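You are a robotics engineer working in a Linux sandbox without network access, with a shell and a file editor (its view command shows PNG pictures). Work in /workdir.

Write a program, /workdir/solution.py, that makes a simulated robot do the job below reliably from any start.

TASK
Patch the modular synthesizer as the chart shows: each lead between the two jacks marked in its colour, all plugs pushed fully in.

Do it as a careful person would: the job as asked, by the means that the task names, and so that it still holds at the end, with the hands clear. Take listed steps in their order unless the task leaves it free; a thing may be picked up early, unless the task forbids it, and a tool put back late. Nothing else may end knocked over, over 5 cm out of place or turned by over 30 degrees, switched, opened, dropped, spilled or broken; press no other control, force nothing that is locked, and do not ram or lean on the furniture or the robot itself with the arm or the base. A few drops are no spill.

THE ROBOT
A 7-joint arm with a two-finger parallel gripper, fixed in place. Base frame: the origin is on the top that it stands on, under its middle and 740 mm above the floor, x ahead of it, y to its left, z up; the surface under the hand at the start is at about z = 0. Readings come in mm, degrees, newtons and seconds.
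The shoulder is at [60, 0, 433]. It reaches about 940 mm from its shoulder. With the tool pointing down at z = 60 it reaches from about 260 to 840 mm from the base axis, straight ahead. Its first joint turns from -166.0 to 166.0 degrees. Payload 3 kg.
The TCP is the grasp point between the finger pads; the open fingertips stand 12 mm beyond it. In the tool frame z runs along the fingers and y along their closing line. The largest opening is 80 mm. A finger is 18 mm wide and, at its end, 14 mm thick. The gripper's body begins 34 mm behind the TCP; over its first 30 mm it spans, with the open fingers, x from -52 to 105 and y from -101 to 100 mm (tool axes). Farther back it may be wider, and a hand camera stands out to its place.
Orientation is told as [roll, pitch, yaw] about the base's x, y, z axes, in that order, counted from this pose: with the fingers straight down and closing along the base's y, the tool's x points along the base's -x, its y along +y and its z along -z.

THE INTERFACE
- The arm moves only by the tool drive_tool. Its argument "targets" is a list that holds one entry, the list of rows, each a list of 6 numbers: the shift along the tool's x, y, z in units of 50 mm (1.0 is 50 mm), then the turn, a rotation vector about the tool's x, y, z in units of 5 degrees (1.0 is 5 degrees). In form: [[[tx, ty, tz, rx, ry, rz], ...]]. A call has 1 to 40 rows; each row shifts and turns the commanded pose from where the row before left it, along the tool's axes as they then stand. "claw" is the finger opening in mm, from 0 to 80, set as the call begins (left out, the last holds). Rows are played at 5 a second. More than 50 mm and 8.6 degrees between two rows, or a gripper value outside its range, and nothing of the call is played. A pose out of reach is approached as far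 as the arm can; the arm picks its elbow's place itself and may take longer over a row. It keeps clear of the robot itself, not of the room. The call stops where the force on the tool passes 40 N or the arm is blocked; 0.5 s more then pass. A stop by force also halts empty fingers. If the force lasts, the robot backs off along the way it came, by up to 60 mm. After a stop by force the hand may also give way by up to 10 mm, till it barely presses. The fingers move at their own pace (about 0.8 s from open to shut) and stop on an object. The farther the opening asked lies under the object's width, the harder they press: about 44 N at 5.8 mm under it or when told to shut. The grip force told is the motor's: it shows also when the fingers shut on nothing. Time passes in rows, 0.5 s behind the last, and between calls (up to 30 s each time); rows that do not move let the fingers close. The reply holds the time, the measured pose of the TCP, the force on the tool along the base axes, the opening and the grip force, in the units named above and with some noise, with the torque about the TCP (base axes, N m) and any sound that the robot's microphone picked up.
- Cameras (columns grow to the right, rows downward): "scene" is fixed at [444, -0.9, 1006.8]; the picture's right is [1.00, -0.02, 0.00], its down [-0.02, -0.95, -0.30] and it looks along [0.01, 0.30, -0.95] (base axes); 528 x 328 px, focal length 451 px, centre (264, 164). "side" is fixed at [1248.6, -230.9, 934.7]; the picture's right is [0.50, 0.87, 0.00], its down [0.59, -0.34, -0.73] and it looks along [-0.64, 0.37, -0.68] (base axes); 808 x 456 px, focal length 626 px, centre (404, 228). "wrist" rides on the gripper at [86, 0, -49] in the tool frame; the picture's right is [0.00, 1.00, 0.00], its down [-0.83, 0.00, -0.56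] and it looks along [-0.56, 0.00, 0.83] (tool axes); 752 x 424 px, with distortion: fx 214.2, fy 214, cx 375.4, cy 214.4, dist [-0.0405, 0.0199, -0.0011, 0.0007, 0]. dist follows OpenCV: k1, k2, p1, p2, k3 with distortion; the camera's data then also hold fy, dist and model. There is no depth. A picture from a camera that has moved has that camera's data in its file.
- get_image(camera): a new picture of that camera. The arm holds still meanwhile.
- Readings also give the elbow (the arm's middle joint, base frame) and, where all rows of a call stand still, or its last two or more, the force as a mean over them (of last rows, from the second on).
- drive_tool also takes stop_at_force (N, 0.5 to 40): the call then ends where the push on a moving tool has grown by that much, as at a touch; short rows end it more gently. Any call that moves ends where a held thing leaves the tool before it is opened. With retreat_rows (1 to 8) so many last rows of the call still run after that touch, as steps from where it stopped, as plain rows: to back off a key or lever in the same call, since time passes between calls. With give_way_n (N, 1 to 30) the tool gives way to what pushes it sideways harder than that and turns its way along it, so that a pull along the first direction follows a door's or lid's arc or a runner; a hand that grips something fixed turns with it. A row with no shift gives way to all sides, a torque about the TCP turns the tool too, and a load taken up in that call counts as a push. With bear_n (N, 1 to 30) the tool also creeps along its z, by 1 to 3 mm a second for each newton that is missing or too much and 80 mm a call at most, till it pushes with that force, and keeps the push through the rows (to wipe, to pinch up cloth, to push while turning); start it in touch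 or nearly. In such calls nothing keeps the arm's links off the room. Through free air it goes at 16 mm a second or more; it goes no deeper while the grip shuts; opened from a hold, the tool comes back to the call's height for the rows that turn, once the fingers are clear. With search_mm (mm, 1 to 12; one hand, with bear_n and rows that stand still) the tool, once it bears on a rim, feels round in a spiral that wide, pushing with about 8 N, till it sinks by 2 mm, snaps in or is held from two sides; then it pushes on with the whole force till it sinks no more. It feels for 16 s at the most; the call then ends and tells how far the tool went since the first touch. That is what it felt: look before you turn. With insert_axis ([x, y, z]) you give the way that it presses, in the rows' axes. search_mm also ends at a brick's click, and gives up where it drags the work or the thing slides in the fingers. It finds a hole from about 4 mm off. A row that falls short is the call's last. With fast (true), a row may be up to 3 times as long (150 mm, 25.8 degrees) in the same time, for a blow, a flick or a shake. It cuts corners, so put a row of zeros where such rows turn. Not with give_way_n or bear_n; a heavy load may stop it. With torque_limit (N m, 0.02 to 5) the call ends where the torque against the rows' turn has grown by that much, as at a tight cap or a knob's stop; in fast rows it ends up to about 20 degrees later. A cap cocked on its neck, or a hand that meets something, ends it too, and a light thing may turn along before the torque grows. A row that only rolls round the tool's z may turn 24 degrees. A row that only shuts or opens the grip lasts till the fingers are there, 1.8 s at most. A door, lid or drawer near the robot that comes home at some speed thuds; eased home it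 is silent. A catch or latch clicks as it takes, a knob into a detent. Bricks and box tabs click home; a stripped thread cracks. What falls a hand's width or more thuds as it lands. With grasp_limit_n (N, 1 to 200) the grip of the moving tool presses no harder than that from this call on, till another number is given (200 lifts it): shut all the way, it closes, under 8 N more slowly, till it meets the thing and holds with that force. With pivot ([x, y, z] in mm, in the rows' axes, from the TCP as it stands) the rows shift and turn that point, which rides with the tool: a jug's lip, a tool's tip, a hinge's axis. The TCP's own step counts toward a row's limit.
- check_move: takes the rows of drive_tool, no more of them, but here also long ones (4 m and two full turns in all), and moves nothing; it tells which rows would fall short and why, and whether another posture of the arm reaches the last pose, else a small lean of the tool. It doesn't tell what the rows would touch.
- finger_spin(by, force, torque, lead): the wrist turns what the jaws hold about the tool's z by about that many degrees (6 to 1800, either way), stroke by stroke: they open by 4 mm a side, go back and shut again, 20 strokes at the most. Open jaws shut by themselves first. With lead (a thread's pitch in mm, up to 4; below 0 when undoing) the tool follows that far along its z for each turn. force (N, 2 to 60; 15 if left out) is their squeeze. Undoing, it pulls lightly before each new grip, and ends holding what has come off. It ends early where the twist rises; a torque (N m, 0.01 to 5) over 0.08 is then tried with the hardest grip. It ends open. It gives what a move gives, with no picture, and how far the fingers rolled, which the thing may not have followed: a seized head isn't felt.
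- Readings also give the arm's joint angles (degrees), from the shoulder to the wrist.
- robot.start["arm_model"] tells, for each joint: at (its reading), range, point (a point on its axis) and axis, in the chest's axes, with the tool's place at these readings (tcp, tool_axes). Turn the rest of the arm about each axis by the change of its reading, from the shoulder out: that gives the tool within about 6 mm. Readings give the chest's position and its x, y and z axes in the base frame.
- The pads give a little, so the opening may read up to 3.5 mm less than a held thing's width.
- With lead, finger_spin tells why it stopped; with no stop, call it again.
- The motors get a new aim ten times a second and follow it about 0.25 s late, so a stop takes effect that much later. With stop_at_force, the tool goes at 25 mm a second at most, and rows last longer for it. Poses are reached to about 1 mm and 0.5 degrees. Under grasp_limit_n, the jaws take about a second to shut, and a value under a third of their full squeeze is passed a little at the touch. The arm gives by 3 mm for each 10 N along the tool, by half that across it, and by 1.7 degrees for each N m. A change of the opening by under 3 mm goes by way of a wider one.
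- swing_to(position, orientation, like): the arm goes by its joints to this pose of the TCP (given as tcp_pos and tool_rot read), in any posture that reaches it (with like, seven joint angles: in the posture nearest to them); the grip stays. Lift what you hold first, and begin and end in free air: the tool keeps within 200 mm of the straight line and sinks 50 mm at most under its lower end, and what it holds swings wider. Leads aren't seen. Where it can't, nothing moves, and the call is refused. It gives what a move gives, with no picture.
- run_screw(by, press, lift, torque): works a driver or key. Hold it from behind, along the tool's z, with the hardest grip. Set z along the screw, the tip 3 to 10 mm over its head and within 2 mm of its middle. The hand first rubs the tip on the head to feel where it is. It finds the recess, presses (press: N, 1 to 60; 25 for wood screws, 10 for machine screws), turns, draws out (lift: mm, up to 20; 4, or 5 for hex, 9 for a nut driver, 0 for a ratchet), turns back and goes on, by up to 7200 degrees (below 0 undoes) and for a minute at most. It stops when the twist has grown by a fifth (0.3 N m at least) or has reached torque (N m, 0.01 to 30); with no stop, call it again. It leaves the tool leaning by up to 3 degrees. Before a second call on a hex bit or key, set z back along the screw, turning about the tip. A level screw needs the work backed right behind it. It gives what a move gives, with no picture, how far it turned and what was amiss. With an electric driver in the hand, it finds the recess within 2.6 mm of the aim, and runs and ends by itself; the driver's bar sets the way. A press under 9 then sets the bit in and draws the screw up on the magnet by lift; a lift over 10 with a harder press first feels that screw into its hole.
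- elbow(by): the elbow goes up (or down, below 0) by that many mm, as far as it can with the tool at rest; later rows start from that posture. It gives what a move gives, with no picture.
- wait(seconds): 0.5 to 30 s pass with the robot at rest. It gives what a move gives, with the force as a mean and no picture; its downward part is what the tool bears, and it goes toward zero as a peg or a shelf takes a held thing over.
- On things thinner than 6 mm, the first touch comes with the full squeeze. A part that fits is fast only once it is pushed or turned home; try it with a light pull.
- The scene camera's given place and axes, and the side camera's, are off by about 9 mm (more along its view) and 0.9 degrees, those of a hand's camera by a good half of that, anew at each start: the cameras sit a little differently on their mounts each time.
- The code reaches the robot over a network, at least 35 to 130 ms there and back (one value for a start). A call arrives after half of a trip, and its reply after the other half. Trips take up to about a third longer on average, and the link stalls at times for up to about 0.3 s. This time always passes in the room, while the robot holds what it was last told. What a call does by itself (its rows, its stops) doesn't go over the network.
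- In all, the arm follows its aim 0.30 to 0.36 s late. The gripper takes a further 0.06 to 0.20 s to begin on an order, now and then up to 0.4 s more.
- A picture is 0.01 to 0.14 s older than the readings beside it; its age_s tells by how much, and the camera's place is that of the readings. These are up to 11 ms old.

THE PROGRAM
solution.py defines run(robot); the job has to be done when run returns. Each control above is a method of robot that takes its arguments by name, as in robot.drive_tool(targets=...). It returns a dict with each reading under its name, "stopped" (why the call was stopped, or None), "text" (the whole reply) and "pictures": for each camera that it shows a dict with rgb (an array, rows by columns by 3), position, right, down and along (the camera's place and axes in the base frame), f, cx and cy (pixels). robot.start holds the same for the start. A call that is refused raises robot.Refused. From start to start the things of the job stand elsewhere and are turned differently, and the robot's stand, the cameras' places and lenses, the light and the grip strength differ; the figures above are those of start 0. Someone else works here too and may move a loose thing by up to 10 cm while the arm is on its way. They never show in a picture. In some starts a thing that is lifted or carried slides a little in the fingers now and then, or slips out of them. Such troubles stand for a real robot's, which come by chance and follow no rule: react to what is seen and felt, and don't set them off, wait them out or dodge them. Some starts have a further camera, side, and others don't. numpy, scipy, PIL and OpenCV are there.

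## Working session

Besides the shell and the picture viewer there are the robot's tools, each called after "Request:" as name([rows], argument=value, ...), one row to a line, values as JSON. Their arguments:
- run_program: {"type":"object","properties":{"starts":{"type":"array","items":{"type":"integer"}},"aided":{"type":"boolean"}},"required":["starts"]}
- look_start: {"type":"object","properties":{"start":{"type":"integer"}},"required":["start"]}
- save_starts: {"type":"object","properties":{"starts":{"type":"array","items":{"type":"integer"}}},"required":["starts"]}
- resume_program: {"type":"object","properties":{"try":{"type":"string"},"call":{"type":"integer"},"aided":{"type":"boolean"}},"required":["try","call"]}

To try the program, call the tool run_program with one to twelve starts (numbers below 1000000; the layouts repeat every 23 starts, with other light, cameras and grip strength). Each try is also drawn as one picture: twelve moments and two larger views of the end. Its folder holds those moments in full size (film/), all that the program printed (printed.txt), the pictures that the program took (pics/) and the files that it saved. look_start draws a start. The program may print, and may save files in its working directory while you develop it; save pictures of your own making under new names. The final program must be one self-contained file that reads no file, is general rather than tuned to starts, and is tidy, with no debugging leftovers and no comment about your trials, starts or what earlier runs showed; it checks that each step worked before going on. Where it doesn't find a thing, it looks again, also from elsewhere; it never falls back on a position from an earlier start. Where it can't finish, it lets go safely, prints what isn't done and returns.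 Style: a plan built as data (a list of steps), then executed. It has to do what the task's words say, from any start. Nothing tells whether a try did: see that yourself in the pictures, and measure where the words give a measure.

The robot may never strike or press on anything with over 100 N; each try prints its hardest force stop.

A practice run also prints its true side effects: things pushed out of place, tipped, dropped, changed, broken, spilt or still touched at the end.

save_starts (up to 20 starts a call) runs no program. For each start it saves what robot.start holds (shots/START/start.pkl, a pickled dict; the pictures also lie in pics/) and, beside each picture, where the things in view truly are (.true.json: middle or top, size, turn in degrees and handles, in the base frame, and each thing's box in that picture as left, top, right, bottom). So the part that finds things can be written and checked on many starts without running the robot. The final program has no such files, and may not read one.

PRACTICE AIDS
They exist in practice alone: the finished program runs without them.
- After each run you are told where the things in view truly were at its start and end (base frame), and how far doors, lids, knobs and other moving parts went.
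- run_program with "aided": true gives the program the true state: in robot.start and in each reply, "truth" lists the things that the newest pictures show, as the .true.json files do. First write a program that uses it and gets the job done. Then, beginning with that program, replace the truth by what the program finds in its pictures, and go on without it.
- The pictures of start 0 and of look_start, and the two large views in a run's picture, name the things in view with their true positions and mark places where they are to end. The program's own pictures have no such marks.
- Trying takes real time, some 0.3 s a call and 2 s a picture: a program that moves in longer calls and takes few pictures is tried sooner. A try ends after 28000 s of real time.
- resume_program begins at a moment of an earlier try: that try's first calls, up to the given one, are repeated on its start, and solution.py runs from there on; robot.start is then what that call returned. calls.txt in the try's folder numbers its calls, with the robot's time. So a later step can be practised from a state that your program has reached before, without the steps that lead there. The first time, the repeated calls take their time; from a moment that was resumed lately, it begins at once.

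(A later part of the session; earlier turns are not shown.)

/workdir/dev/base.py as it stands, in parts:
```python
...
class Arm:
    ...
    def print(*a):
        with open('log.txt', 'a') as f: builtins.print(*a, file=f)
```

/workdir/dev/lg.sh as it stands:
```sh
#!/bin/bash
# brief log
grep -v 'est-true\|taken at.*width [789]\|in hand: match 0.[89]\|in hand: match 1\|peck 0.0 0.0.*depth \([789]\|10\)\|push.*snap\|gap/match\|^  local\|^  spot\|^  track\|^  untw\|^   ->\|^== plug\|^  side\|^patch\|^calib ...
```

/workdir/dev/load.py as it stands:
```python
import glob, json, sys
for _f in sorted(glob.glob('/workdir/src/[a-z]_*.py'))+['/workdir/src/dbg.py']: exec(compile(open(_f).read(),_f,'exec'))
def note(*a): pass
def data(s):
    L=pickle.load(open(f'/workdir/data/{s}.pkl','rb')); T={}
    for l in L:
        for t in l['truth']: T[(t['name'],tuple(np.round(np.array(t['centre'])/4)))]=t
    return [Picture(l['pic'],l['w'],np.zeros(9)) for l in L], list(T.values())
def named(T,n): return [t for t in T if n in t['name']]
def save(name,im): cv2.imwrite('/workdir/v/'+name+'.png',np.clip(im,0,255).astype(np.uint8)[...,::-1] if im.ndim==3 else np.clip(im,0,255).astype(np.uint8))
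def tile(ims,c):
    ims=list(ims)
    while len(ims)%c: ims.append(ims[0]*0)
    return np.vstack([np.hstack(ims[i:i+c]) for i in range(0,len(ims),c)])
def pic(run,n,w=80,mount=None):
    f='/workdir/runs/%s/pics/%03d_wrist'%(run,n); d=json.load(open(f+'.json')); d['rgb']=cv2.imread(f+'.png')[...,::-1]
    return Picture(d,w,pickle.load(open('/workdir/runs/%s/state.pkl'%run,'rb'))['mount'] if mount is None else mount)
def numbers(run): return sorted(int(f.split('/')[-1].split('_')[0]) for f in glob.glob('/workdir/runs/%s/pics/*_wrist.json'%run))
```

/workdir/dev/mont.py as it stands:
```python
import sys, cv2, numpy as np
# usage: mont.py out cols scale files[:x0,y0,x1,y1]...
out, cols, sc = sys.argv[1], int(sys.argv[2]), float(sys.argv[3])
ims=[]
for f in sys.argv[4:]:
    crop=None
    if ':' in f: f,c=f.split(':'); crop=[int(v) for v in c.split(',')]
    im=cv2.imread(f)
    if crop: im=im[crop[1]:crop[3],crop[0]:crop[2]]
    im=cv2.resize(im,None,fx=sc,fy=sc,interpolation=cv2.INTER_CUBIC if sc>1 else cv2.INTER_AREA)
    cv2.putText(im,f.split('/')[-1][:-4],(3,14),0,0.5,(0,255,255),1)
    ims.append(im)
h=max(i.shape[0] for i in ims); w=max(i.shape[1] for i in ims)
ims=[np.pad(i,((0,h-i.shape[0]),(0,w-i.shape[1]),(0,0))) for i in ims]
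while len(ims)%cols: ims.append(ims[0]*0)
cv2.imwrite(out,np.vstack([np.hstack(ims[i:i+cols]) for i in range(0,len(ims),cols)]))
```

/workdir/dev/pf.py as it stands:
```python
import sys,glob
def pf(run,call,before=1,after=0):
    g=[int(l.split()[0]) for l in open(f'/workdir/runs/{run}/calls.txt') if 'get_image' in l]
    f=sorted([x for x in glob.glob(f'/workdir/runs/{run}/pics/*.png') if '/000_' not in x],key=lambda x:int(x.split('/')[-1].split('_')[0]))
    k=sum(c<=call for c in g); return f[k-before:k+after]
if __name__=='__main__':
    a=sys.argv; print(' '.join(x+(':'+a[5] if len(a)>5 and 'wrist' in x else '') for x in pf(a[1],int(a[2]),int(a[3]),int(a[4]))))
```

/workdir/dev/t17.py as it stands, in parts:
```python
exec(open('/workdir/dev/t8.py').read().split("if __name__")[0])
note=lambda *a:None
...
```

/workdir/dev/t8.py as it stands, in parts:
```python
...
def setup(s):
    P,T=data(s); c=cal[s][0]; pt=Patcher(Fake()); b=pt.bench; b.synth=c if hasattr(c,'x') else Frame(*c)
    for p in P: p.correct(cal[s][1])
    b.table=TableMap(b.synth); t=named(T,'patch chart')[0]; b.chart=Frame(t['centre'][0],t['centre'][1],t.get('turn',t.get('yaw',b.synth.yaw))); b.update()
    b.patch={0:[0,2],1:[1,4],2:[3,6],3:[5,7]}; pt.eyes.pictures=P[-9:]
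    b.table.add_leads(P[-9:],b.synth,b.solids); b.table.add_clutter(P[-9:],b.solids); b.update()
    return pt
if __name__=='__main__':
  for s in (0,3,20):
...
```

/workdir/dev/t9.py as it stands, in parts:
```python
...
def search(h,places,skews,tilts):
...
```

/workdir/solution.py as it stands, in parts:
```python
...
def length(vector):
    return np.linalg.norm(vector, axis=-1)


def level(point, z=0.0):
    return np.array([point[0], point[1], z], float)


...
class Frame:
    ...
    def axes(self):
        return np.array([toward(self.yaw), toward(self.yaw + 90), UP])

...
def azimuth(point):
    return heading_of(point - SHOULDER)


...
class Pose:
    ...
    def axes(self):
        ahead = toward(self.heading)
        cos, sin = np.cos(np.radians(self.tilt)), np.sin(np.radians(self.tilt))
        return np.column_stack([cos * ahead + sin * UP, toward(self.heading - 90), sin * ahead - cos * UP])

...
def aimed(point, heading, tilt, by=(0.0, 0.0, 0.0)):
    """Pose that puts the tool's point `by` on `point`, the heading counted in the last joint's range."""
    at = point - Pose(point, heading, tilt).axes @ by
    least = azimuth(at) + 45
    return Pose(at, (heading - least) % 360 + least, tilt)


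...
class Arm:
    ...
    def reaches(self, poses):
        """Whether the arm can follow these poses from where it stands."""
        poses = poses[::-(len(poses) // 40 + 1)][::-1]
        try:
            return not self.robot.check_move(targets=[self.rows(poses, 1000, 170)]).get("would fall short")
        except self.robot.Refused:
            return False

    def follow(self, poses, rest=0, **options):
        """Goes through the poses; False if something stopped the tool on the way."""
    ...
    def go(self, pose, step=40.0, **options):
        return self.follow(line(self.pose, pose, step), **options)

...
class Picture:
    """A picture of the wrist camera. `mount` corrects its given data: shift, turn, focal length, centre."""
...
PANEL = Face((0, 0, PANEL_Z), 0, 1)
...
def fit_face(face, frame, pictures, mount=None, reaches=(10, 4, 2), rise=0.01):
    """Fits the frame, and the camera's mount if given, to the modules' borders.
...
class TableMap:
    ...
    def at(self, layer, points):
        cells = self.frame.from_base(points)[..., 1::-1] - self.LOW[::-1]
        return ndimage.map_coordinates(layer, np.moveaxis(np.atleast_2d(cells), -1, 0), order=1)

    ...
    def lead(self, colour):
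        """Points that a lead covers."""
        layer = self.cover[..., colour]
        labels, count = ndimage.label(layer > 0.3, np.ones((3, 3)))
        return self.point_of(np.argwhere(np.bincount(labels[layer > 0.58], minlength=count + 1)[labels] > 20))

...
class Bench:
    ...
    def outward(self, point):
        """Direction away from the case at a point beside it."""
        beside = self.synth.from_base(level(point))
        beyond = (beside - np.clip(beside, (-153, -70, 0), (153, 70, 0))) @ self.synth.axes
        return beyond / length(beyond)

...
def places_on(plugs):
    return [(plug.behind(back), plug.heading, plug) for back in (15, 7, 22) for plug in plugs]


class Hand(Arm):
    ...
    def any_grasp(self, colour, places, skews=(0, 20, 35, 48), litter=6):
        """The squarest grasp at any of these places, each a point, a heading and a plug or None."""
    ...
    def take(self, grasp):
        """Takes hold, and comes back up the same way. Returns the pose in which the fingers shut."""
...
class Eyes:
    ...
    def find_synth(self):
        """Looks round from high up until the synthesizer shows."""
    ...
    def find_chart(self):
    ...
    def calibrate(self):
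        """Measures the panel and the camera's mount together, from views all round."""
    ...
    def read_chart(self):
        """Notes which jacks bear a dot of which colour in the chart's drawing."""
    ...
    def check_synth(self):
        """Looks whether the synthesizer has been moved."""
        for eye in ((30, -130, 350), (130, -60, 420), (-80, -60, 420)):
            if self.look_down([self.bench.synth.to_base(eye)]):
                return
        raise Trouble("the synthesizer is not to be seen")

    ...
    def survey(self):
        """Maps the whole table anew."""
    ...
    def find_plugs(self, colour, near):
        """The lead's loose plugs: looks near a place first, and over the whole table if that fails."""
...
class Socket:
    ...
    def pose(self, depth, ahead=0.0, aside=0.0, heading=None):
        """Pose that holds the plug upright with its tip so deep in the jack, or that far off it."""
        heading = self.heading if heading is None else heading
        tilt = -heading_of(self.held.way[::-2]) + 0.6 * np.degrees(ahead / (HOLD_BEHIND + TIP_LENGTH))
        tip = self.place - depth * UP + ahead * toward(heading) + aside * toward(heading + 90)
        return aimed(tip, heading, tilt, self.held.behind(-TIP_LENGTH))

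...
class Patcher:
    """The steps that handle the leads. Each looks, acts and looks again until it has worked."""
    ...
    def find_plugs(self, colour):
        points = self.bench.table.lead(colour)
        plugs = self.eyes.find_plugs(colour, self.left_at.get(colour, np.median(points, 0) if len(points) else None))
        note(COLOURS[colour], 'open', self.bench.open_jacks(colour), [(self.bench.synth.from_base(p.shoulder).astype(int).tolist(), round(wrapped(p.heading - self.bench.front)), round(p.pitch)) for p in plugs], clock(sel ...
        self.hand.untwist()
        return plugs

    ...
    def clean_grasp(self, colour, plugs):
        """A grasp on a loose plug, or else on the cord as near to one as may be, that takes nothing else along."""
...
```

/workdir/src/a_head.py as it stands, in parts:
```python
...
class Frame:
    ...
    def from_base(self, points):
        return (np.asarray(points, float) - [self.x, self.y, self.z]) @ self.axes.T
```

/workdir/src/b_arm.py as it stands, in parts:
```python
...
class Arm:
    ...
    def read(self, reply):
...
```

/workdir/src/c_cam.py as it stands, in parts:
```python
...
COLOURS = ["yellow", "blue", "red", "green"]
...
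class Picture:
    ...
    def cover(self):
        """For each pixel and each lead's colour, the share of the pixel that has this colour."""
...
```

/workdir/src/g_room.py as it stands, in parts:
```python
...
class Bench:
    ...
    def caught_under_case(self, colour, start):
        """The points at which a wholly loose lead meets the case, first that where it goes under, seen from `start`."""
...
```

```bash
cd /workdir; for s in 42 29 38; do echo "#### $s"; dev/lg.sh 022_start$s 120 | grep -v "peck\|leaning skew"; done
```

```text
#### 42
yellow open [0,2] [([-141,-166,4],-17,-3),([-179,-154,5],-17,-2)] t=49 c39 map01
 grasp yellow plug [-137 -152 5.] turn 0 tilt 18
 pull at [-111 -87 0.] from z 94,214 55 past 108
 heard thud call 50
 TROUBLE the cord did not come out from under the case (stopped in row 36: the held thing left the tool; the commanded p
 synth moved [ -7.8 23.1 -10.1] 0.82
yellow open [0,2] [([-137,-198,7],9,2),([-257,-192,5],-13,-3)] t=90 c62 map02
 grasp yellow plug [-140 -184 7.] turn 0 tilt 18
 pull at [-147 -91 -0.] from z 93,228 35 past 0
 TROUBLE the synthesizer is not to be seen t=159 c92
FAILED free the yellow lead from under the case the synthesizer is not to be seen
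red open [3,6] [([-188,-254,5],-12,-2),([-229,-246,4],-12,-2)] t=176 c110 map03
 grasp red cord [-159 -117 -0.] turn 0 tilt 0
 TROUBLE the hand met something above the lead t=186 c114
 no way False [251 204.9 127.8] 419 0 [477.3 168.9 266.4] 202 28 
FAILED free the red lead from under the case the synthesizer is not to be seen
green open [5,7] [([240,-146,4],44,2),([214,-175,5],43,1)] t=215 c136 map04
order [0,1,4,2,3,6,5,7]
yellow open [0,2] [([-8,-240,4],-100,-3),([390,-247,4],91,0)] t=222 c142 map05
 NO local False 0.00
 NO local False 0.00
 NO local False 0.00
 TROUBLE the synthesizer is not where it was t=268 c176
 SWING refused
FAILED plug the yellow lead into jack 1 the synthesizer is not to be seen
blue open [1,4] [([325,-93,5],36,3),([293,-117,6],36,2)] t=312 c206 map06
 NO local False 0.00
 NO local False 0.00
 NO local False 0.00
 TROUBLE the synthesizer is not where it was t=386 c255
 SWING refused
FAILED plug the blue lead into jack 2 the synthesizer is not to be seen
blue open [1,4] [([10,-204,5],18,-2),([362,-153,5],88,4)] t=430 c286 map07
 NO local False 0.00
 NO local False 0.00
 NO local False 0.00
 TROUBLE the synthesizer is not where it was t=495 c332
ABORTED
END [] t=495 c333 cpu 18
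#### 29
blue open [1,4] [([166,-218,4],18,-1),([204,-205,4],18,-2)] t=48 c39 map01
 grasp blue plug [ 162 -204 5.] turn 0 tilt 0
 pull at [112 -87 0.] from z 127,289 0 past 108
 heard thud call 52
 stopped: stopped in row 3: the held thing left the tool; the commanded pose is now the measured one [ 0.3 0.5 -0.9]
 TROUBLE the hand was stopped on its way (stopped in row 3: the held thing left the tool; the commanded pose is now the 
 synth moved [45 -3 5.3] 0.92
blue open [1,4] [([22,-327,6],-53,2)] t=102 c64 map02
 grasp blue plug [ 34 -318 6.] turn 0 tilt 0
 pull at [141 -91 -0.] from z 251,223 0 past 0
 heard thud call 78
 synth moved [ 3.5 -80.5 -34.9] 1.00
blue open [1,4] [([299,-127,5],40,1),([1,-195,5],-36,1)] t=174 c96 map03
order [0,1,4,2,3,6,5,7]
yellow open [0,2] [([-327,-61,6],33,0),([-293,-40,5],33,-1)] t=182 c102 map04
blue open [1,4] [([299,-127,5],40,0),([1,-195,5],-36,1)] t=242 c143 map05
blue open [4] [([-9,-184,7],-1,-3)] t=303 c184 map06
 grasp blue plug [ -9 -169 8.] turn 0 tilt 0
blue open [4] [([-59,-320,6],-1,-3)] t=339 c204 map07
yellow open [2] [([-337,-68,5],-64,0)] t=388 c239 map08
red open [3,6] [([-167,-216,5],56,-5),([-190,-250,5],56,-6)] t=440 c274 map09
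 grasp red plug [-180 -209 7.] turn 180 tilt 35
red open [3,6] [([-65,-211,7],-82,5),([328,-88,5],116,1)] t=504 c302 map10
 push depth 10.7 [-0.8 0.5 6.1] 
 push depth 13.1 [-1.6 -0.8 1.8] 
 comb ((26,0),(0,-9),(-20,0)) 0.8383679347291593
 push depth 12.8 [-1.4 -0.3 1.1] 
red open [6] [([-33,-231,6],17,4)] t=593 c351 map11
 full survey
green open [5,7] [] t=659 c401 map12
 TROUBLE the lead cannot be taken anywhere t=659 c401
 full survey
green open [5,7] [] t=689 c428 map13
 TROUBLE the lead cannot be taken anywhere t=689 c428
 full survey
green open [5,7] [] t=719 c455 map14
 TROUBLE the lead cannot be taken anywhere t=719 c455
 full survey
green open [5,7] [] t=749 c482 map15
 TROUBLE the lead cannot be taken anywhere t=749 c482
 full survey
green open [5,7] [] t=779 c509 map16
 TROUBLE the lead cannot be taken anywhere t=779 c509
ABORTED
END [0,1,2,3,4,6] t=779 c510 cpu 34
#### 38
yellow open [0,2] [([-77,-198,5],26,-6),([-113,-216,5],25,-8)] t=49 c39 map01
 grasp yellow plug [ -84 -186 7.] turn 0 tilt 0
 pull at [-132 -88 0.] from z 109,223 35 past 89
 synth moved [-6.5 10 -5.4] 0.65
yellow open [0,2] [([62,-287,5],-37,0),([354,-249,3],48,-3)] t=126 c71 map02
order [0,2,3,6,5,7,1,4]
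yellow open [0,2] [([353,-249,4],47,0),([62,-287,6],-37,0)] t=141 c81 map03
yellow open [2] [([-87,-243,7],5,-5)] t=226 c135 map04
red open [3,6] [([-185,-196,6],8,-2),([-225,-201,7],8,1)] t=284 c173 map05
 grasp red cord [-213 3 -0.] turn 180 tilt 35
 taken at [-0.3 -0.4 -0.1] z 15.2 width 1.7
red open [3,6] [([138,-189,5],156,-1),([139,-167,3],143,-5)] t=341 c198 map06
 grasp red plug [ 135 -173 4.] turn 20 tilt 0
 taken at [ 0.7 -0.7 0.4] z 12.7 width 13.1
 TROUBLE the fingers missed the lead t=368 c207
red open [3,6] [([139,-167,4],147,-4),([137,-187,6],165,3)] t=384 c219 map07
 grasp red plug [ 136 -173 5.] turn 200 tilt 0
 taken at [-1.9 -0.7 0.2] z 12.5 width 13.7
 TROUBLE the fingers missed the lead t=402 c225
red open [3,6] [([137,-166,4],151,-6),([138,-185,4],170,0)] t=415 c237 map08
 grasp red plug [ 134 -173 5.] turn 20 tilt 35
 taken at [-0.1 0 1.1] z 16.4 width 11.9
 TROUBLE the fingers missed the lead t=434 c243
red open [3,6] [([135,-165,4],156,-7),([137,-185,6],175,0)] t=450 c255 map09
 grasp red plug [ 133 -172 6.] turn 200 tilt 35
 taken at [ 0.2 -0.1 0.9] z 16.2 width 12.3
 TROUBLE the fingers missed the lead t=468 c261
red open [3,6] [([133,-165,5],161,-6),([138,-184,5],179,-1)] t=481 c273 map10
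 grasp red cord [ 112 -223 -0.] turn 180 tilt 0
 taken at [ 0.7 -0.3 0.2] z 12.5 width 2.8
red open [3,6] [([-41,-258,6],-31,4),([311,-229,4],62,2)] t=535 c298 map11
red open [6] [([-53,-235,6],-55,1)] t=592 c335 map12
green open [5,7] [([227,18,6],15,-1),([265,28,6],13,1)] t=644 c372 map13
 grasp green cord [256 73 -0.] turn 0 tilt 35
 taken at [ 0 1 -0.1] z 15.2 width 2.9
green open [5,7] [([0,-255,5],178,-5),([304,-302,4],84,1)] t=696 c397 map14
green open [7] [([0,-238,6],-24,-1)] t=752 c432 map15
blue open [1,4] [([333,-144,5],32,-2),([367,-123,5],32,-1)] t=815 c476 map16
blue open [4] [([-65,-236,5],20,-10)] t=886 c521 map17
 grasp blue plug [ -71 -223 8.] turn 0 tilt 0
blue open [4] [([-84,-354,6],9,-1)] t=930 c544 map18
 TROUBLE the plug cannot be picked up as it lies t=938 c551
blue open [4] [([-84,-354,7],9,1)] t=952 c563 map19
 grasp blue plug [ -87 -340 7.] turn 0 tilt 18
blue open [4] [([38,-330,4],18,-7)] t=992 c583 map20
 TROUBLE the plug cannot be picked up as it lies t=999 c590
ABORTED
END t=999 c591 cpu 31
```

View /workdir/runs/022_start42/film.png

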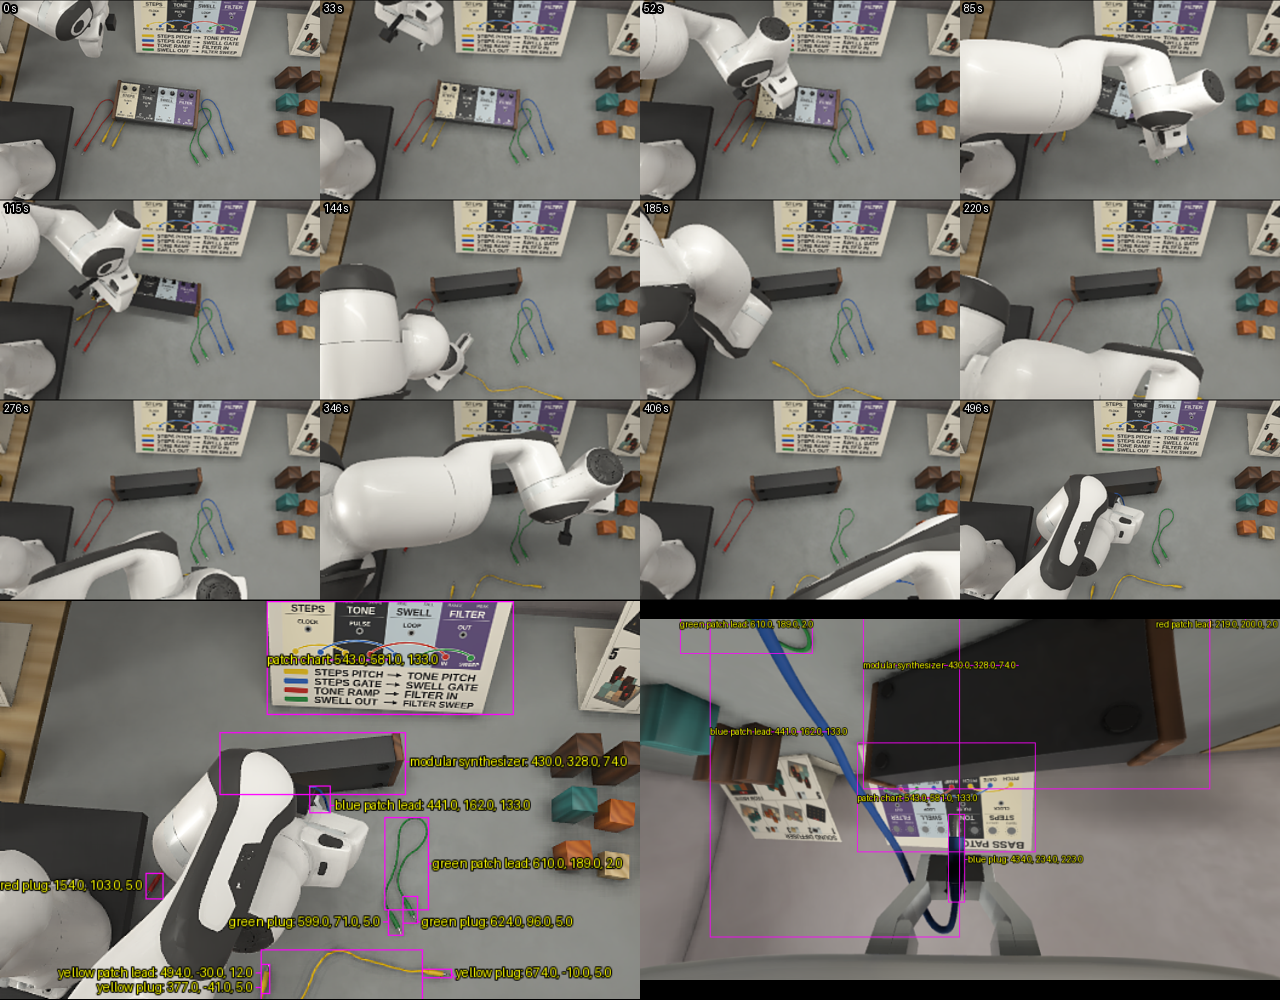

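```bash
cd /workdir && ls runs/022_start42/film | tr '\n' ' '; python3 dev/mont.py v/a.png 2 1 $(python3 dev/pf.py 022_start42 176 3 0) $(python3 dev/pf.py 022_start42 62 1 0); sed -n '63,82p' runs/022_start42/calls.txt | tr '\n' ';'; python3 - <<'E'
import json,glob
t=json.load(open(glob.glob('/workdir/shots/19/**/*scene*.true.json',recursive=True)[0]))
for x in (t if isinstance(t,list) else t.get('things',t)):
    if 'synth' in x['name'] or 'yellow' in x['name']: print(x)
E
```

```text
00_0s.png 01_33s.png 02_52s.png 03_85s.png 04_115s.png 05_144s.png 06_185s.png 07_220s.png 08_276s.png 09_346s.png 10_406s.png 11_496s.png 63 91.2 s check_move;64 91.4 s check_move;65 94.1 s drive_tool;66 98.1 s drive_tool;67 100.3 s drive_tool;68 102.5 s drive_tool;69 105.1 s drive_tool;70 105.2 s check_move;71 115.3 s drive_tool;72 124.0 s drive_tool;73 126.8 s drive_tool;74 127.0 s check_move;75 129.6 s drive_tool;76 129.7 s check_move;77 129.8 s check_move;78 135.6 s drive_tool;79 138.6 s drive_tool;80 143.5 s drive_tool;81 146.5 s drive_tool;82 148.7 s drive_tool;{'name': 'yellow patch lead', 'centre': [312.0, 225.0, 2.0], 'corners': [[299.0, 131.0, 5.0], [354.0, 287.0, 2.0], [313.0, 296.0, 2.0], [261.0, 145.0, 5.0]], 'top_z': 5.0, 'box': [162, 185, 193, 196]}
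{'name': 'yellow plug', 'centre': [254.0, 123.0, 5.0], 'size': [10.0, 10.0, 50.0], 'yaw': 160.0, 'tilt': 90, 'foot_top_z': [0.0, 10.0], 'box': [141, 186, 162, 191]}
{'name': 'yellow plug', 'centre': [291.0, 110.0, 5.0], 'size': [10.0, 10.0, 50.0], 'yaw': 160.0, 'tilt': 90, 'foot_top_z': [0.0, 10.0], 'box': [142, 194, 164, 199]}
{'name': 'modular synthesizer', 'centre': [436.0, 260.0, 34.0], 'size': [308.0, 148.0, 67.0], 'yaw': -3.0, 'tilt': 0, 'foot_top_z': [0.0, 68.0], 'box': [181, 155, 309, 244]}
```

View /workdir/v/a.png

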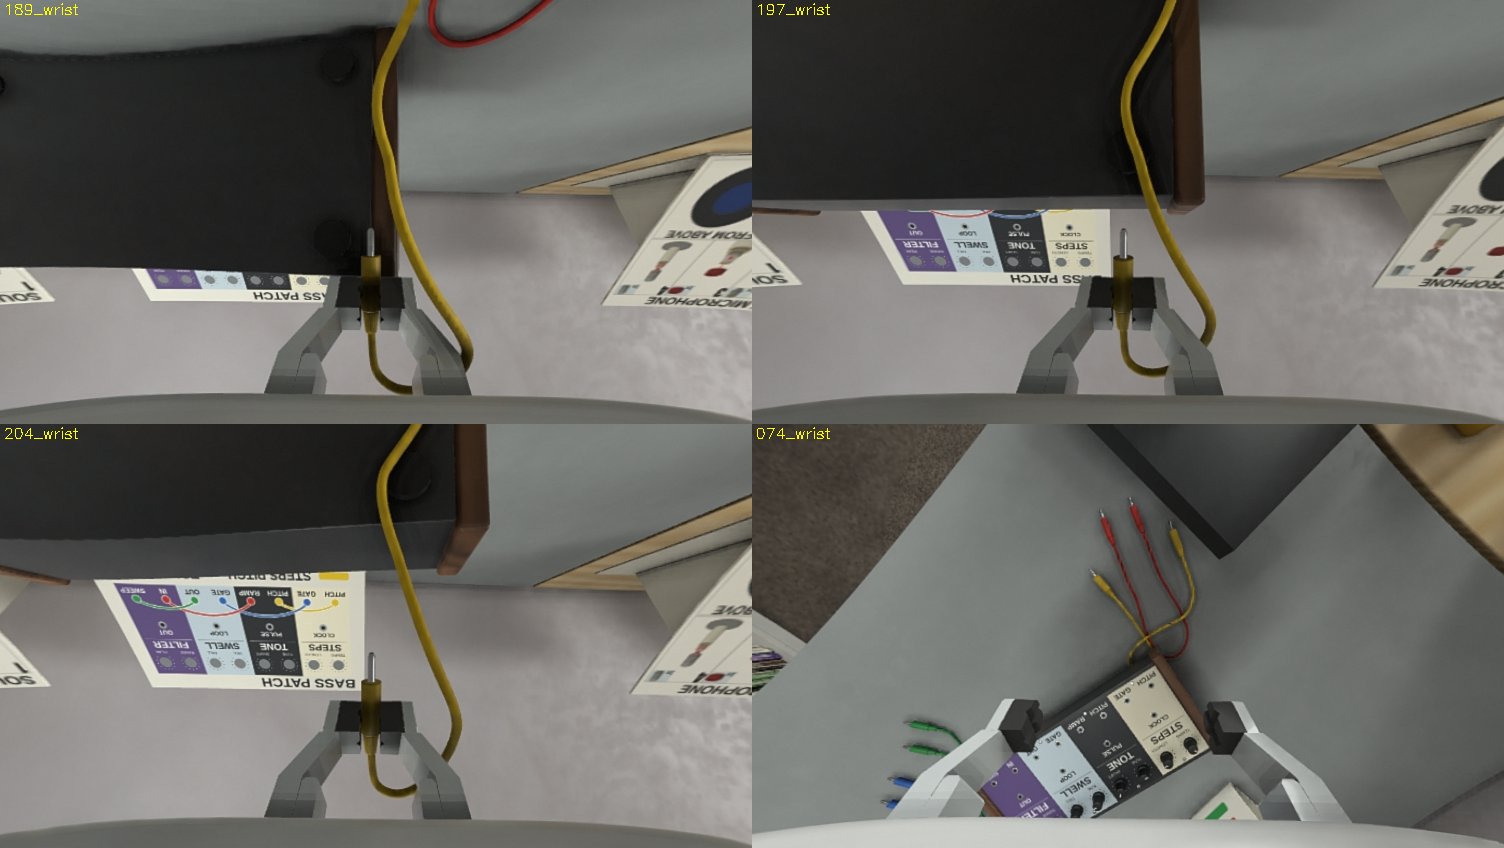

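```bash
cd /workdir && cat > dev/pulls.py <<'E'
import glob,re,sys
rows=[]
for f in sorted(glob.glob('/workdir/runs/0*/log.txt')):
    run,s=re.search(r'(\d+)_start(\d+)',f).groups() if '_start' in f else (0,0)
    if int(run)<int(sys.argv[1]): continue
    L=open(f).read().split('\n')
    for i,l in enumerate(L):
        if 'pull at' in l:
            g=[x for x in L[max(0,i-5):i] if '  grasp' in x][-1]; out=''
            for x in L[i+1:i+40]:
                if ' open [' in x: break
                if 'thud' in x: out+=' THUD'
                if 'TROUBLE' in x: out+=' T:'+('slip' if 'left the tool' in x else x[10:30])
                if 'moved' in x and 'synth' in x: out+=' '+x[14:].split(']')[0]+']'
            rows.append((int(s)%23,run,re.sub(r' +',' ',(g[8:].split('litter')[0]+l[6:]+out).replace('. ',' ').replace('.]',']'))))
for r in sorted(rows,key=lambda r:r[:2]): print(*r)
E
python3 dev/pulls.py 19
cat > dev/t18.py <<'E'
exec(open('/workdir/dev/t8.py').read().split("if __name__")[0])
note=lambda *a:None
ims=[]
RGB=np.array([[0,220,255],[255,90,40],[30,30,255],[60,200,0]])
for s in range(23):
    pt=setup(s); b=pt.bench; M=b.table; P,T=data(s)
    c=[c for c in range(4) if b.caught_under_case(c,np.zeros(3))]
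    if not c: continue
    im=np.ascontiguousarray(110*(1-M.cover.sum(2,keepdims=True).clip(0,1))+M.cover@RGB)
    px=lambda p: tuple((np.array(p[:2])-M.LOW).astype(int))
    cv2.rectangle(im,px((-154,-71)),px((154,71)),(0,0,0))
    for x in (-123,123):
        for y in (-52,52): cv2.circle(im,px((x,y)),9,(0,0,0),-1)
    for k in c:
        t=named(T,COLOURS[k]+' patch lead')
        if t and 'corners' in t[0]:
            for q in t[0]['corners']: cv2.circle(im,px(M.frame.from_base(q)),3,tuple(map(int,RGB[k])),-1)
    im=im[::-1][200:560,290:830].clip(0,255).astype(np.uint8).copy(); cv2.putText(im,str(s),(240,130),0,1,(255,255,255),2); ims.append(cv2.resize(im,None,fx=.65,fy=.65,interpolation=cv2.INTER_AREA))
while len(ims)%5: ims.append(ims[0]*0)
cv2.imwrite('v/a.png',np.vstack([np.hstack(ims[i:i+5]) for i in range(0,len(ims),5)]))
E
python3 dev/t18.py
```

```text
1 020 green plug [ 51 -194 4] turn 0 tilt 0 at [ 53 -91 -0] from z 118, 274 -0
2 022 yellow plug [-130 -190 6] turn 0 tilt 18 at [-90 -87 0] from z 110, 242 18 past 0
2 022 blue plug [ 174 -130 8] turn -35 tilt 0 at [ 98 -92 0] from z 92, 278 -0 past 0
2 022 blue plug [ 25 -204 9] turn 0 tilt 0 at [ 88 -90 0] from z 130, 197 -0 past 0
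3 020 green plug [ 222 -135 5] turn 0 tilt 0 at [174 15 0] from z 162, 214 0 [ 4.7 -0.9 2 ]
4 022 yellow plug [-162 -130 6] turn 200 tilt 46 at [-173 58 0] from z 188, 238 35 past 0
4 022 blue plug [ 296 -171 3] turn 0 tilt 0 at [174 -35 0] from z 183, 306 -0 past 0
6 022 blue plug [ 162 -204 5] turn 0 tilt 0 at [112 -87 0] from z 127, 289 0 past 108 THUD T:slip [45 -3 5.3]
6 022 blue plug [ 34 -318 6] turn 0 tilt 0 at [141 -91 -0] from z 251, 223 0 past 0 THUD [ 3.5 -80.5 -34.9]
7 020 green plug [ 77 -166 4] turn 0 tilt 0 at [ 65 -91 0] from z 90, 232 -0 T:the robot refused a T:in let_go the robot [ 7.5 -1.1 2.8]
7 021 green plug [ 78 -166 4] turn 0 tilt 0 at [ 65 -91 0] from z 89, 232 0 past 0
7 021 yellow plug [ -9 -183 7] turn 0 tilt 0 at [ 18 -92 0] from z 95, 210 -0 past 0
8 021 yellow plug [-101 -172 6] turn 0 tilt 0 at [-100 -92 -0] from z 91, 262 0 past 0 T:the arm fell short o T:in let_go the arm fe
8 021 yellow cord [-190 -86 0] turn 0 tilt 0 at [-173 -50 -0] from z 91, 228 35 past 88 [ 4.7 -37.7 14.6]
8 021 blue plug [ 258 -137 5] turn 0 tilt 0 at [173 29 0] from z 187, 302 -0 past 0
8 021 green plug [238 -13 6] turn 200 tilt 35 at [158 89 0] from z 129, 133 35 past 73
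8 022 yellow plug [-141 -172 6] turn 0 tilt 18 at [-143 -91 -0] from z 94, 219 35 past 0 [ 0.1 3.8 -0.3]
8 022 green plug [244 8 6] turn 180 tilt 35 at [175 61 0] from z 95, 113 35 past 0
8 022 blue plug [ 296 -106 4] turn 0 tilt 0 at [171 30 0] from z 185, 302 0 past 0
9 022 green plug [ 108 -137 6] turn 0 tilt 0 at [174 -68 0] from z 95, 256 0 past 0
9 022 blue plug [ 221 -165 5] turn 0 tilt 0 at [173 -38 0] from z 136, 294 0 past 0 [-0.4 -3 -1.3]
10 020 red plug [-143 -246 5] turn -20 tilt 46 at [-165 -87 2] from z 169, 241 46
10 020 yellow plug [-177 -134 6] turn 160 tilt -12 at [-159 -89 2] from z 73, 375 -12
10 020 blue plug [ -38 -118 8] turn 20 tilt 0 at [-24 -92 2] from z 47, 264 0 T:the robot refused a T:in let_go the robot 
10 021 red plug [-143 -245 6] turn -20 tilt 46 at [-164 -87 0] from z 159, 241 46 past 71
11 021 green plug [ 129 -153 6] turn 0 tilt 0 at [109 -91 0] from z 90, 276 0 past 0 [-4.9 -9.1 -4.3]
11 022 green plug [ 129 -153 7] turn 0 tilt 0 at [102 -87 -0] from z 91, 276 0 past 0
12 022 green plug [ 80 -240 7] turn 0 tilt 0 at [142 -92 0] from z 160, 267 -0 past 79
12 022 yellow plug [-186 -157 6] turn 0 tilt 0 at [-173 26 0] from z 183, 237 -0 past 0
15 022 yellow plug [ -84 -186 7] turn 0 tilt 0 at [-132 -88 0] from z 109, 223 35 past 89 [-6.5 10 -5.4]
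16 020 yellow plug [ -93 -157 4] turn 180 tilt 46 at [-147 -91 0] from z 96, 130 35 THUD T:slip [12.6 4.5 -5.7]
16 021 yellow plug [ -93 -157 5] turn 180 tilt 46 at [-147 -91 0] from z 93, 130 55 past 73 [-9.3 -4.3 4.3]
16 021 green plug [ 116 -197 5] turn 0 tilt 0 at [159 -90 -0] from z 116, 161 0 past 67
17 020 green plug [ 38 -192 7] turn 0 tilt 0 at [ 70 -91 0] from z 118, 267 0
17 020 yellow cord [ 5 -98 -0] turn 0 tilt 18 at [ 1 -91 0] from z 30, 99 18
18 020 yellow plug [-117 -162 7] turn 228 tilt 46 at [-108 -91 0] from z 83, 43 46 [16.3 8.1 -7.6]
18 021 yellow plug [ -49 -160 4] turn 180 tilt 18 at [-84 -92 0] from z 94, 107 35 past 0 THUD T:slip [-14.1 -6.3 6.2]
18 021 yellow plug [ 16 -91 7] turn -48 tilt -22 at [ 12 -91 0] from z 93, 194 -22 past 0 [-27.7 -32.4 18.3]
18 021 green plug [ 146 -120 6] turn 0 tilt 0 at [152 -91 0] from z 91, 196 0 past 69
18 022 yellow plug [ -57 -157 4] turn 180 tilt 18 at [-96 -87 0] from z 92, 108 55 past 0 THUD T:slip [-14 -5.7 6.3]
18 022 yellow plug [ -0 -116 9] turn 180 tilt 35 at [-84 -89 -0] from z 94, 101 55 past 0 THUD T:slip [-25.2 -15.7 12.2]
18 022 yellow cord [-163 -156 -0] turn 0 tilt 35 at [-103 -89 0] from z 94, 77 35 past 0
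19 022 yellow plug [-137 -152 5] turn 0 tilt 18 at [-111 -87 0] from z 94, 214 55 past 108 THUD T:slip [ -7.8 23.1 -10.1]
19 022 yellow plug [-140 -184 7] turn 0 tilt 18 at [-147 -91 -0] from z 93, 228 35 past 0 T:the synthesizer is n
20 020 yellow plug [-101 -171 5] turn -20 tilt 35 at [-153 -91 1] from z 106, 204 35
20 020 green plug [ 183 -129 6] turn 0 tilt 0 at [175 17 1] from z 146, 201 0
20 021 yellow plug [-101 -171 5] turn -20 tilt 35 at [-151 -91 0] from z 95, 204 35 past 70
20 021 green plug [ 143 -121 6] turn 0 tilt 0 at [151 -91 0] from z 92, 200 0 past 70 [20.2 5 8.8]
21 021 yellow plug [ -90 -132 5] turn 0 tilt 0 at [-70 -90 0] from z 91, 247 1 past 0 [-4.7 11 -5.1]
21 021 green plug [219 -39 7] turn 180 tilt 46 at [174 68 0] from z 116, 112 46 past 69
22 022 yellow plug [-106 -187 4] turn 180 tilt 18 at [-148 -92 0] from z 104, 170 55 past 0
```

View /workdir/v/a.png

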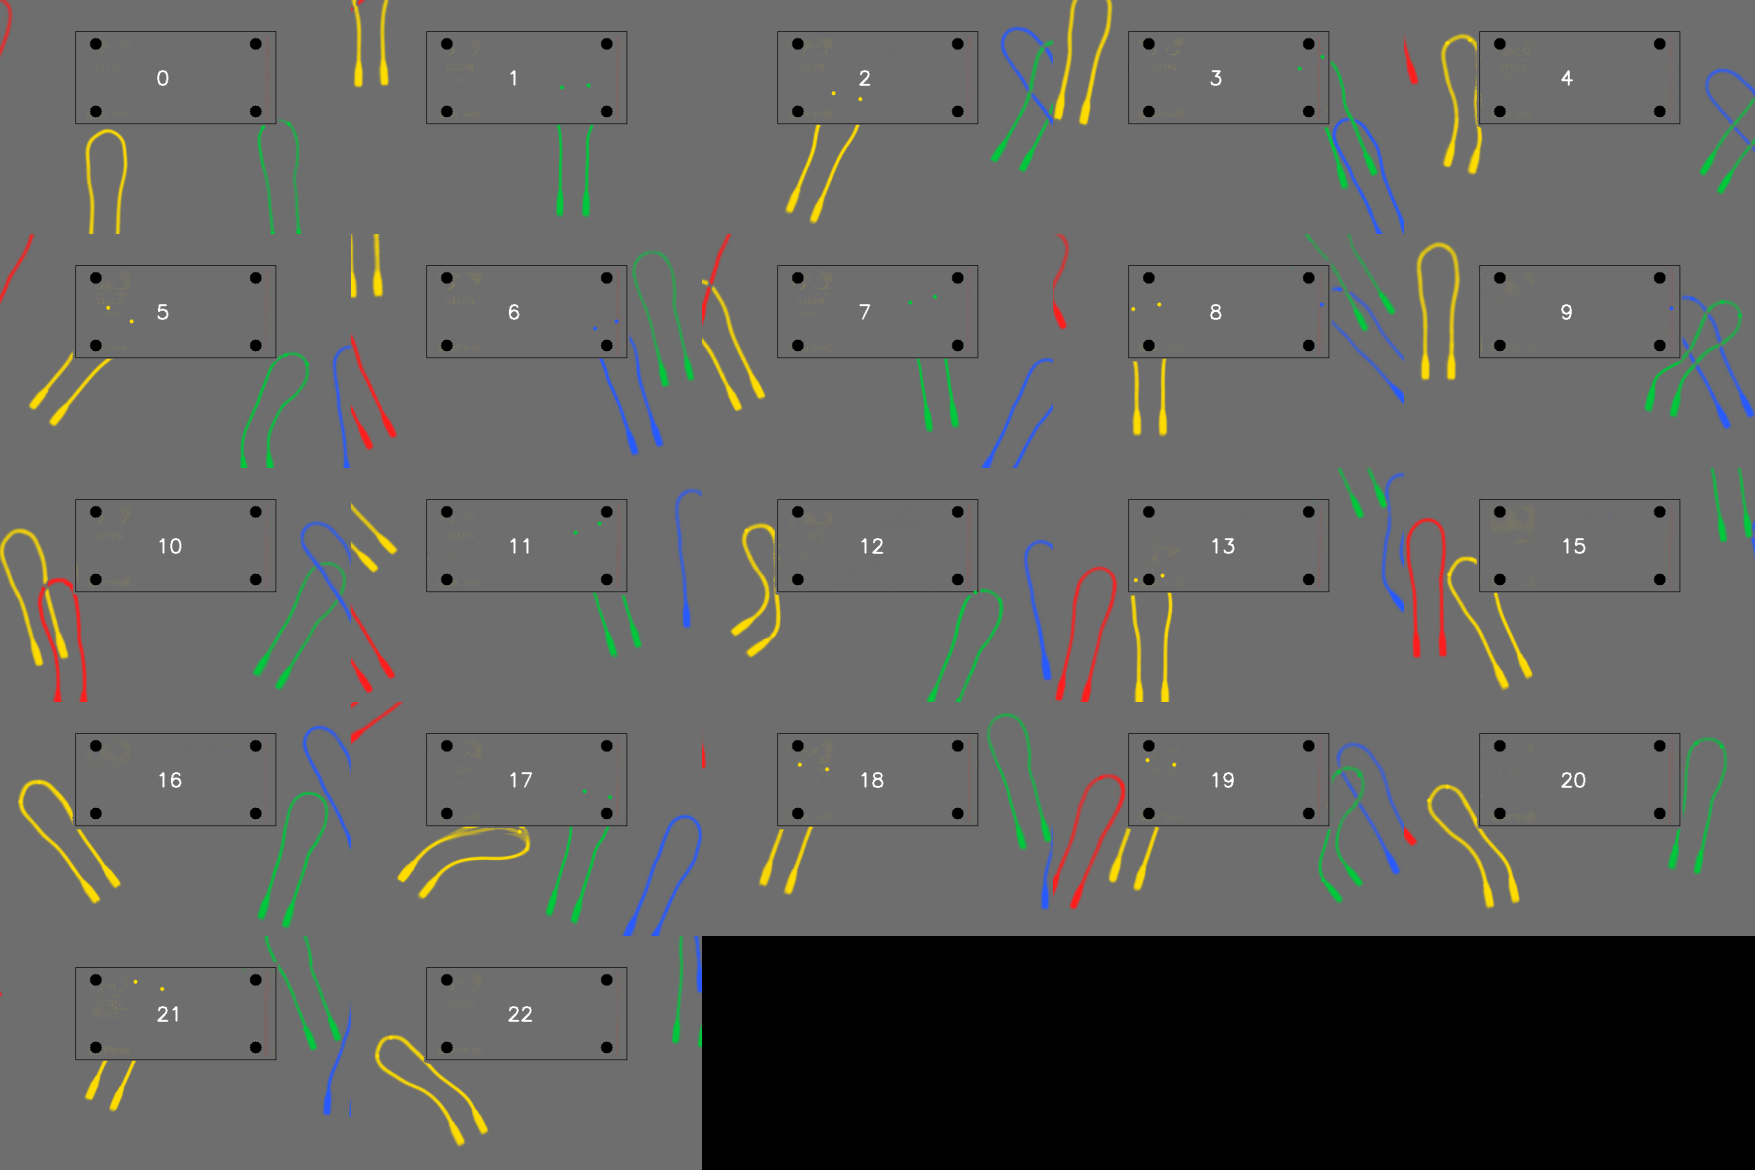

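```bash
cd /workdir && for r in runs/02[012]_*; do ls $r/pics | grep -q side && echo -n "${r#runs/} "; done; echo; for s in $(seq 0 22); do ls shots/$s/pics | grep -q side && echo -n "$s "; done; cat src/d_panel.py
```

```text
020_start1 020_start10 020_start16 020_start17 020_start18 020_start20 020_start3 020_start7 021_start10 021_start11 021_start16 021_start18 021_start20 021_start21 021_start7 021_start8 022_start25 022_start27 022_start29 022_start31 022_start32 022_start34 022_start35 022_start37 022_start38 022_start41 022_start42 022_start45 
0 1 2 3 4 5 6 7 8 9 10 11 12 13 14 15 16 17 18 19 20 21 22 # ---------------------------------------------------------------- the synthesizer and the chart

PANEL_Z = 53.0
MODULE_WIDTH, MODULE_HALF_HEIGHT = 70.0, 64.25
MODULE_COLOURS = np.array([[195, 182, 160], [50, 50, 52], [165, 175, 185], [95, 65, 125]])
JACKS = np.array([[35 * (i - 3.5), -46] for i in range(8)] + [[70 * (i - 1.5), -12] for i in range(4)])


@dataclass(frozen=True)
class Face:
    """A plane that shows the four modules: the panel itself, or its drawing on the chart."""
    middle: tuple
    slope: float
    scale: float

    def axes(self, frame):
        return Rotation.from_euler("x", self.slope, degrees=True).as_matrix().T @ frame.axes

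    def to_base(self, frame, spots):
        return frame.to_base(self.middle) + self.scale * spots @ self.axes(frame)[:2]

    def from_pixels(self, frame, picture, pixels):
        middle, axes = frame.to_base(self.middle), self.axes(frame)
        return (picture.on_plane(pixels, middle, axes[2]) - middle) @ axes[:2].T / self.scale


PANEL = Face((0, 0, PANEL_Z), 0, 1)
DRAWING = Face((0, -5, 164), 60, 1.32)


def likeness(face, frame, pictures):
    """How well the modules' colours show there, in the picture that shows them best (1 at most)."""
    across, up = np.meshgrid(np.linspace(-133, 133, 20), np.linspace(-58, 58, 7))
    spots = np.stack([across.ravel(), up.ravel()], -1)
    colours = np.log(MODULE_COLOURS[(spots[:, 0] // MODULE_WIDTH).astype(int) + 2])
    scores = [0.0]
    for picture in pictures:
        seen, shows = picture.sample(picture.smooth, face.to_base(frame, spots))
        if shows.mean() > 0.6:
            pair = [c[shows] - c[shows].mean(0) for c in (np.log(seen + 5), colours)]
            pair = [(c - 0.6 * c.mean(1, keepdims=True)).ravel() for c in pair]
            scores.append(pair[0] @ pair[1] / (length(pair[0]) * length(pair[1]) + 0.3) * shows.mean() ** 0.3)
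    return max(scores)


def find_face(face, pictures):
    """Rough frame of the thing that bears this face, from its purple module; None if it isn't seen."""
    purple_spot = np.array([1.5 * MODULE_WIDTH, 0])
    guesses = []
    for picture in pictures:
        red, green, blue = np.moveaxis(np.log(picture.smooth + 5), -1, 0)
        purple = ndimage.binary_closing((red - green > 0.08) & (blue - green > 0.3), iterations=3)
        _, _, stats, middles = cv2.connectedComponentsWithStats(purple.astype(np.uint8))
        for pixel in middles[1:][stats[1:, cv2.CC_STAT_AREA] > 250]:
            point = picture.on_plane(pixel, face.middle[2] * UP)
            for yaw in range(-180, 180, 6):
                x, y, _ = point - face.to_base(Frame(0, 0, yaw), purple_spot)
                guesses.append((likeness(face, Frame(x, y, yaw), [picture]), (x, y, yaw), picture))
    fits = [minimize(lambda v: -likeness(face, Frame(*v), [picture]), start, method="Nelder-Mead",
                     options=dict(initial_simplex=start + np.vstack([np.zeros(3), np.diag([10, 10, 4])]),
                                  xatol=0.5, fatol=0.005))
            for _, start, picture in sorted(guesses, key=lambda guess: -guess[0])[:6]]
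    best = min(fits, key=lambda fit: fit.fun, default=None)
    return Frame(*best.x) if best and best.fun < -0.7 else None


def module_edges(face):
    """Points on the modules' borders, and for each the direction in which it gets lighter."""
    upright = ((-2, 1), (-1, -1), (0, 1), (1, -1))[face is DRAWING:]
    edges = [((x * MODULE_WIDTH, y), (way, 0)) for x, way in upright for y in np.linspace(-56, 56, 11)]
    modules, way = ((-1.5, 0.5, 1.5), -1) if face is PANEL else ((-0.5, 1.5), 1)
    edges += [((module * MODULE_WIDTH + x, side * MODULE_HALF_HEIGHT), (0, side * way))
              for module in modules for side in (-1, 1) for x in (-30, -23, -16, -9, 9, 16, 23, 30)]
    return np.array(edges, float).swapaxes(0, 1)


def find_edges(face, frame, picture, reach):
    """Which border points show within `reach` of their expected place, and their true pixels."""
    spots, ways = module_edges(face)
    steps = np.arange(-reach - 3, reach + 3.1, 0.25)
    grid = (spots[:, None, None] + steps[:, None, None] * ways[:, None, None]
            + np.linspace(-3, 3, 5)[:, None] * ways[:, None, None, ::-1])
    grey, shows = picture.sample(picture.rgb.mean(2), face.to_base(frame, grid))
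    grey = grey.mean(2)
    rise = ndimage.gaussian_filter1d(grey, max(3, reach / 2), order=1)[:, 12:-12] / (grey.mean(1)[:, None] + 5)
    peak = rise.argmax(1)
    found = np.flatnonzero(shows.all((1, 2)) & (peak > 0) & (peak < rise.shape[1] - 1) & (rise.max(1) > 0.02))
    before, top, after = (rise[found, peak[found] + step] for step in (-1, 0, 1))
    offsets = steps[12 + peak[found]] + 0.125 * (before - after) / (before - 2 * top + after - 1e-9)
    return found, picture.project(face.to_base(frame, spots[found] + offsets[:, None] * ways[found]))


def fit_face(face, frame, pictures, mount=None, reaches=(10, 4, 2), rise=0.01):
    """Fits the frame, and the camera's mount if given, to the modules' borders.

    `rise` is how far the frame's height may well be off. Returns the frame and the mount. The frame is
    None unless the upright borders and the front borders that are in view both agree with it.
    """
    def misfits(values):
        parts = []
        for picture, (found, pixels) in zip(pictures, edges):
            if mount is not None:
                picture.correct(values[5:])
            seen = face.from_pixels(Frame(*values[:4]), picture, pixels)
            parts.append(((seen - spots[found]) * ways[found]).sum(1) - values[4])
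        return np.concatenate(parts)

    spots, ways = module_edges(face)
    values = np.r_[frame.x, frame.y, frame.yaw, 0, 0, [] if mount is None else mount]
    spread = np.array([rise, 0.5, 15, 15, 20, 1.5, 1.5, 1.5, 0.5, 1.5, 1.5])[:len(values) - 3]
    for reach in reaches:
        edges = [find_edges(face, Frame(*values[:4]), picture, reach) for picture in pictures]
        values = least_squares(lambda v: np.r_[misfits(v) * 10 / reach, v[3:] / spread], values,
                               loss="soft_l1" if reach > 4 else "cauchy", f_scale=1.5).x
    frame = Frame(*values[:4])
    points = face.to_base(frame, spots)
    weights = np.array([picture.sample(picture.rgb, points)[1] / length(points - picture.eye) ** 2 for picture in pictures])
    agrees = np.zeros(weights.size)
    agrees[np.concatenate([index * len(spots) + found for index, (found, _) in enumerate(edges)])] = (
        abs(misfits(values)) < reaches[-1] / 2)
    agrees = agrees.reshape(weights.shape)
    share = min(np.average(agrees[:, kind], None, weights[:, kind] + 1e-12) * (agrees[:, kind].sum() >= 6)
                for kind in (ways[:, 0] != 0, spots[:, 1] == -MODULE_HALF_HEIGHT))
    SHARE[:] = [share, np.concatenate([f for f, _ in edges]), misfits(values)]  #D
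    return frame if share > 0.45 else None, values[5:]


def locate_face(face, pictures, reaches=(12, 5, 2)):
    """Frame of the thing that bears this face, wherever it is in the pictures; None if they don't tell."""
    rough = find_face(face, pictures)
    return rough and fit_face(face, rough, pictures, reaches=reaches)[0]
```

```bash
cd /workdir && cat > dev/exp1.py <<'E'

OUTER=MODE
def run(robot):
    pt=Patcher(robot); eyes,bench,hand=pt.eyes,pt.bench,pt.hand
    eyes.find_synth(); eyes.find_chart(); eyes.calibrate(); eyes.read_chart(); eyes.survey()
    def depth(c):
        return len(bench.table.lead(c)) if bench.caught_under_case(c,hand.pose.at) else 1e9
    colour=min(range(4),key=depth)
    if abs(bench.synth.x-274)<5: colour=0
    plugs=sorted(pt.find_plugs(colour),key=lambda p:abs(bench.synth.from_base(p.shoulder)[0]),reverse=OUTER)
    grasp=hand.any_grasp(colour,places_on(plugs[:1])) or pt.clean_grasp(colour,plugs)
    caught=bench.caught_under_case(colour,grasp.pose.at)
    hand.take(grasp)
    foot=caught[0]+14*bench.outward(caught[0])
    lowest = np.clip(length(level(hand.holding.pose.at) - foot), min(hand.pose.at[2], 300), 300)
    points = [level(foot, z) for z in np.arange(lowest, 480, 5.0)]
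    outmost = azimuth(foot) + 180
    for least, (heading, tilt) in product((290, 220, 0), ((hand.pose.heading, hand.pose.tilt), (outmost, 35), (outmost, 55))):
        pull = [aimed(point, heading, tilt) for point in points]
        if all(least < pose.stretch for pose in pull) and hand.reaches(pull): break
    note('pull at',bench.synth.from_base(foot),lowest,heading,tilt)
    hand.go(pull[0],8)
    for k in range(0,len(pull)-4,4):
        ok=hand.follow(pull[k+1:k+5],rest=3,stop_at_force=25); f=hand.force.copy()
        r=robot.get_image(camera='wrist'); robot.get_image(camera='side')
        pickle.dump((r['pictures']['wrist'],hand.opening,eyes.mount,(bench.synth.x,bench.synth.y,bench.synth.yaw)),open('p%02d.pkl'%(k//4),'wb'))
        p=Picture(r['pictures']['wrist'],hand.opening,eyes.mount); s=fit_face(PANEL,bench.synth,[p],None,(12,6,2,2),10)[0]
        note('z %.0f'%hand.pose.at[2], f@bench.synth.axes.T, hand.opening, hand.sounds, '' if ok else hand.stopped[:60], s and np.array([s.x-bench.synth.x,s.y-bench.synth.y,s.yaw-bench.synth.yaw,s.z]))
        if hand.opening<0.4: break
    eyes.check_synth()
E
(cat src/[a-z]_*.py src/dbg.py; sed 's/=MODE/=False/' dev/exp1.py) > solution.py
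```

```text
(no output)
```

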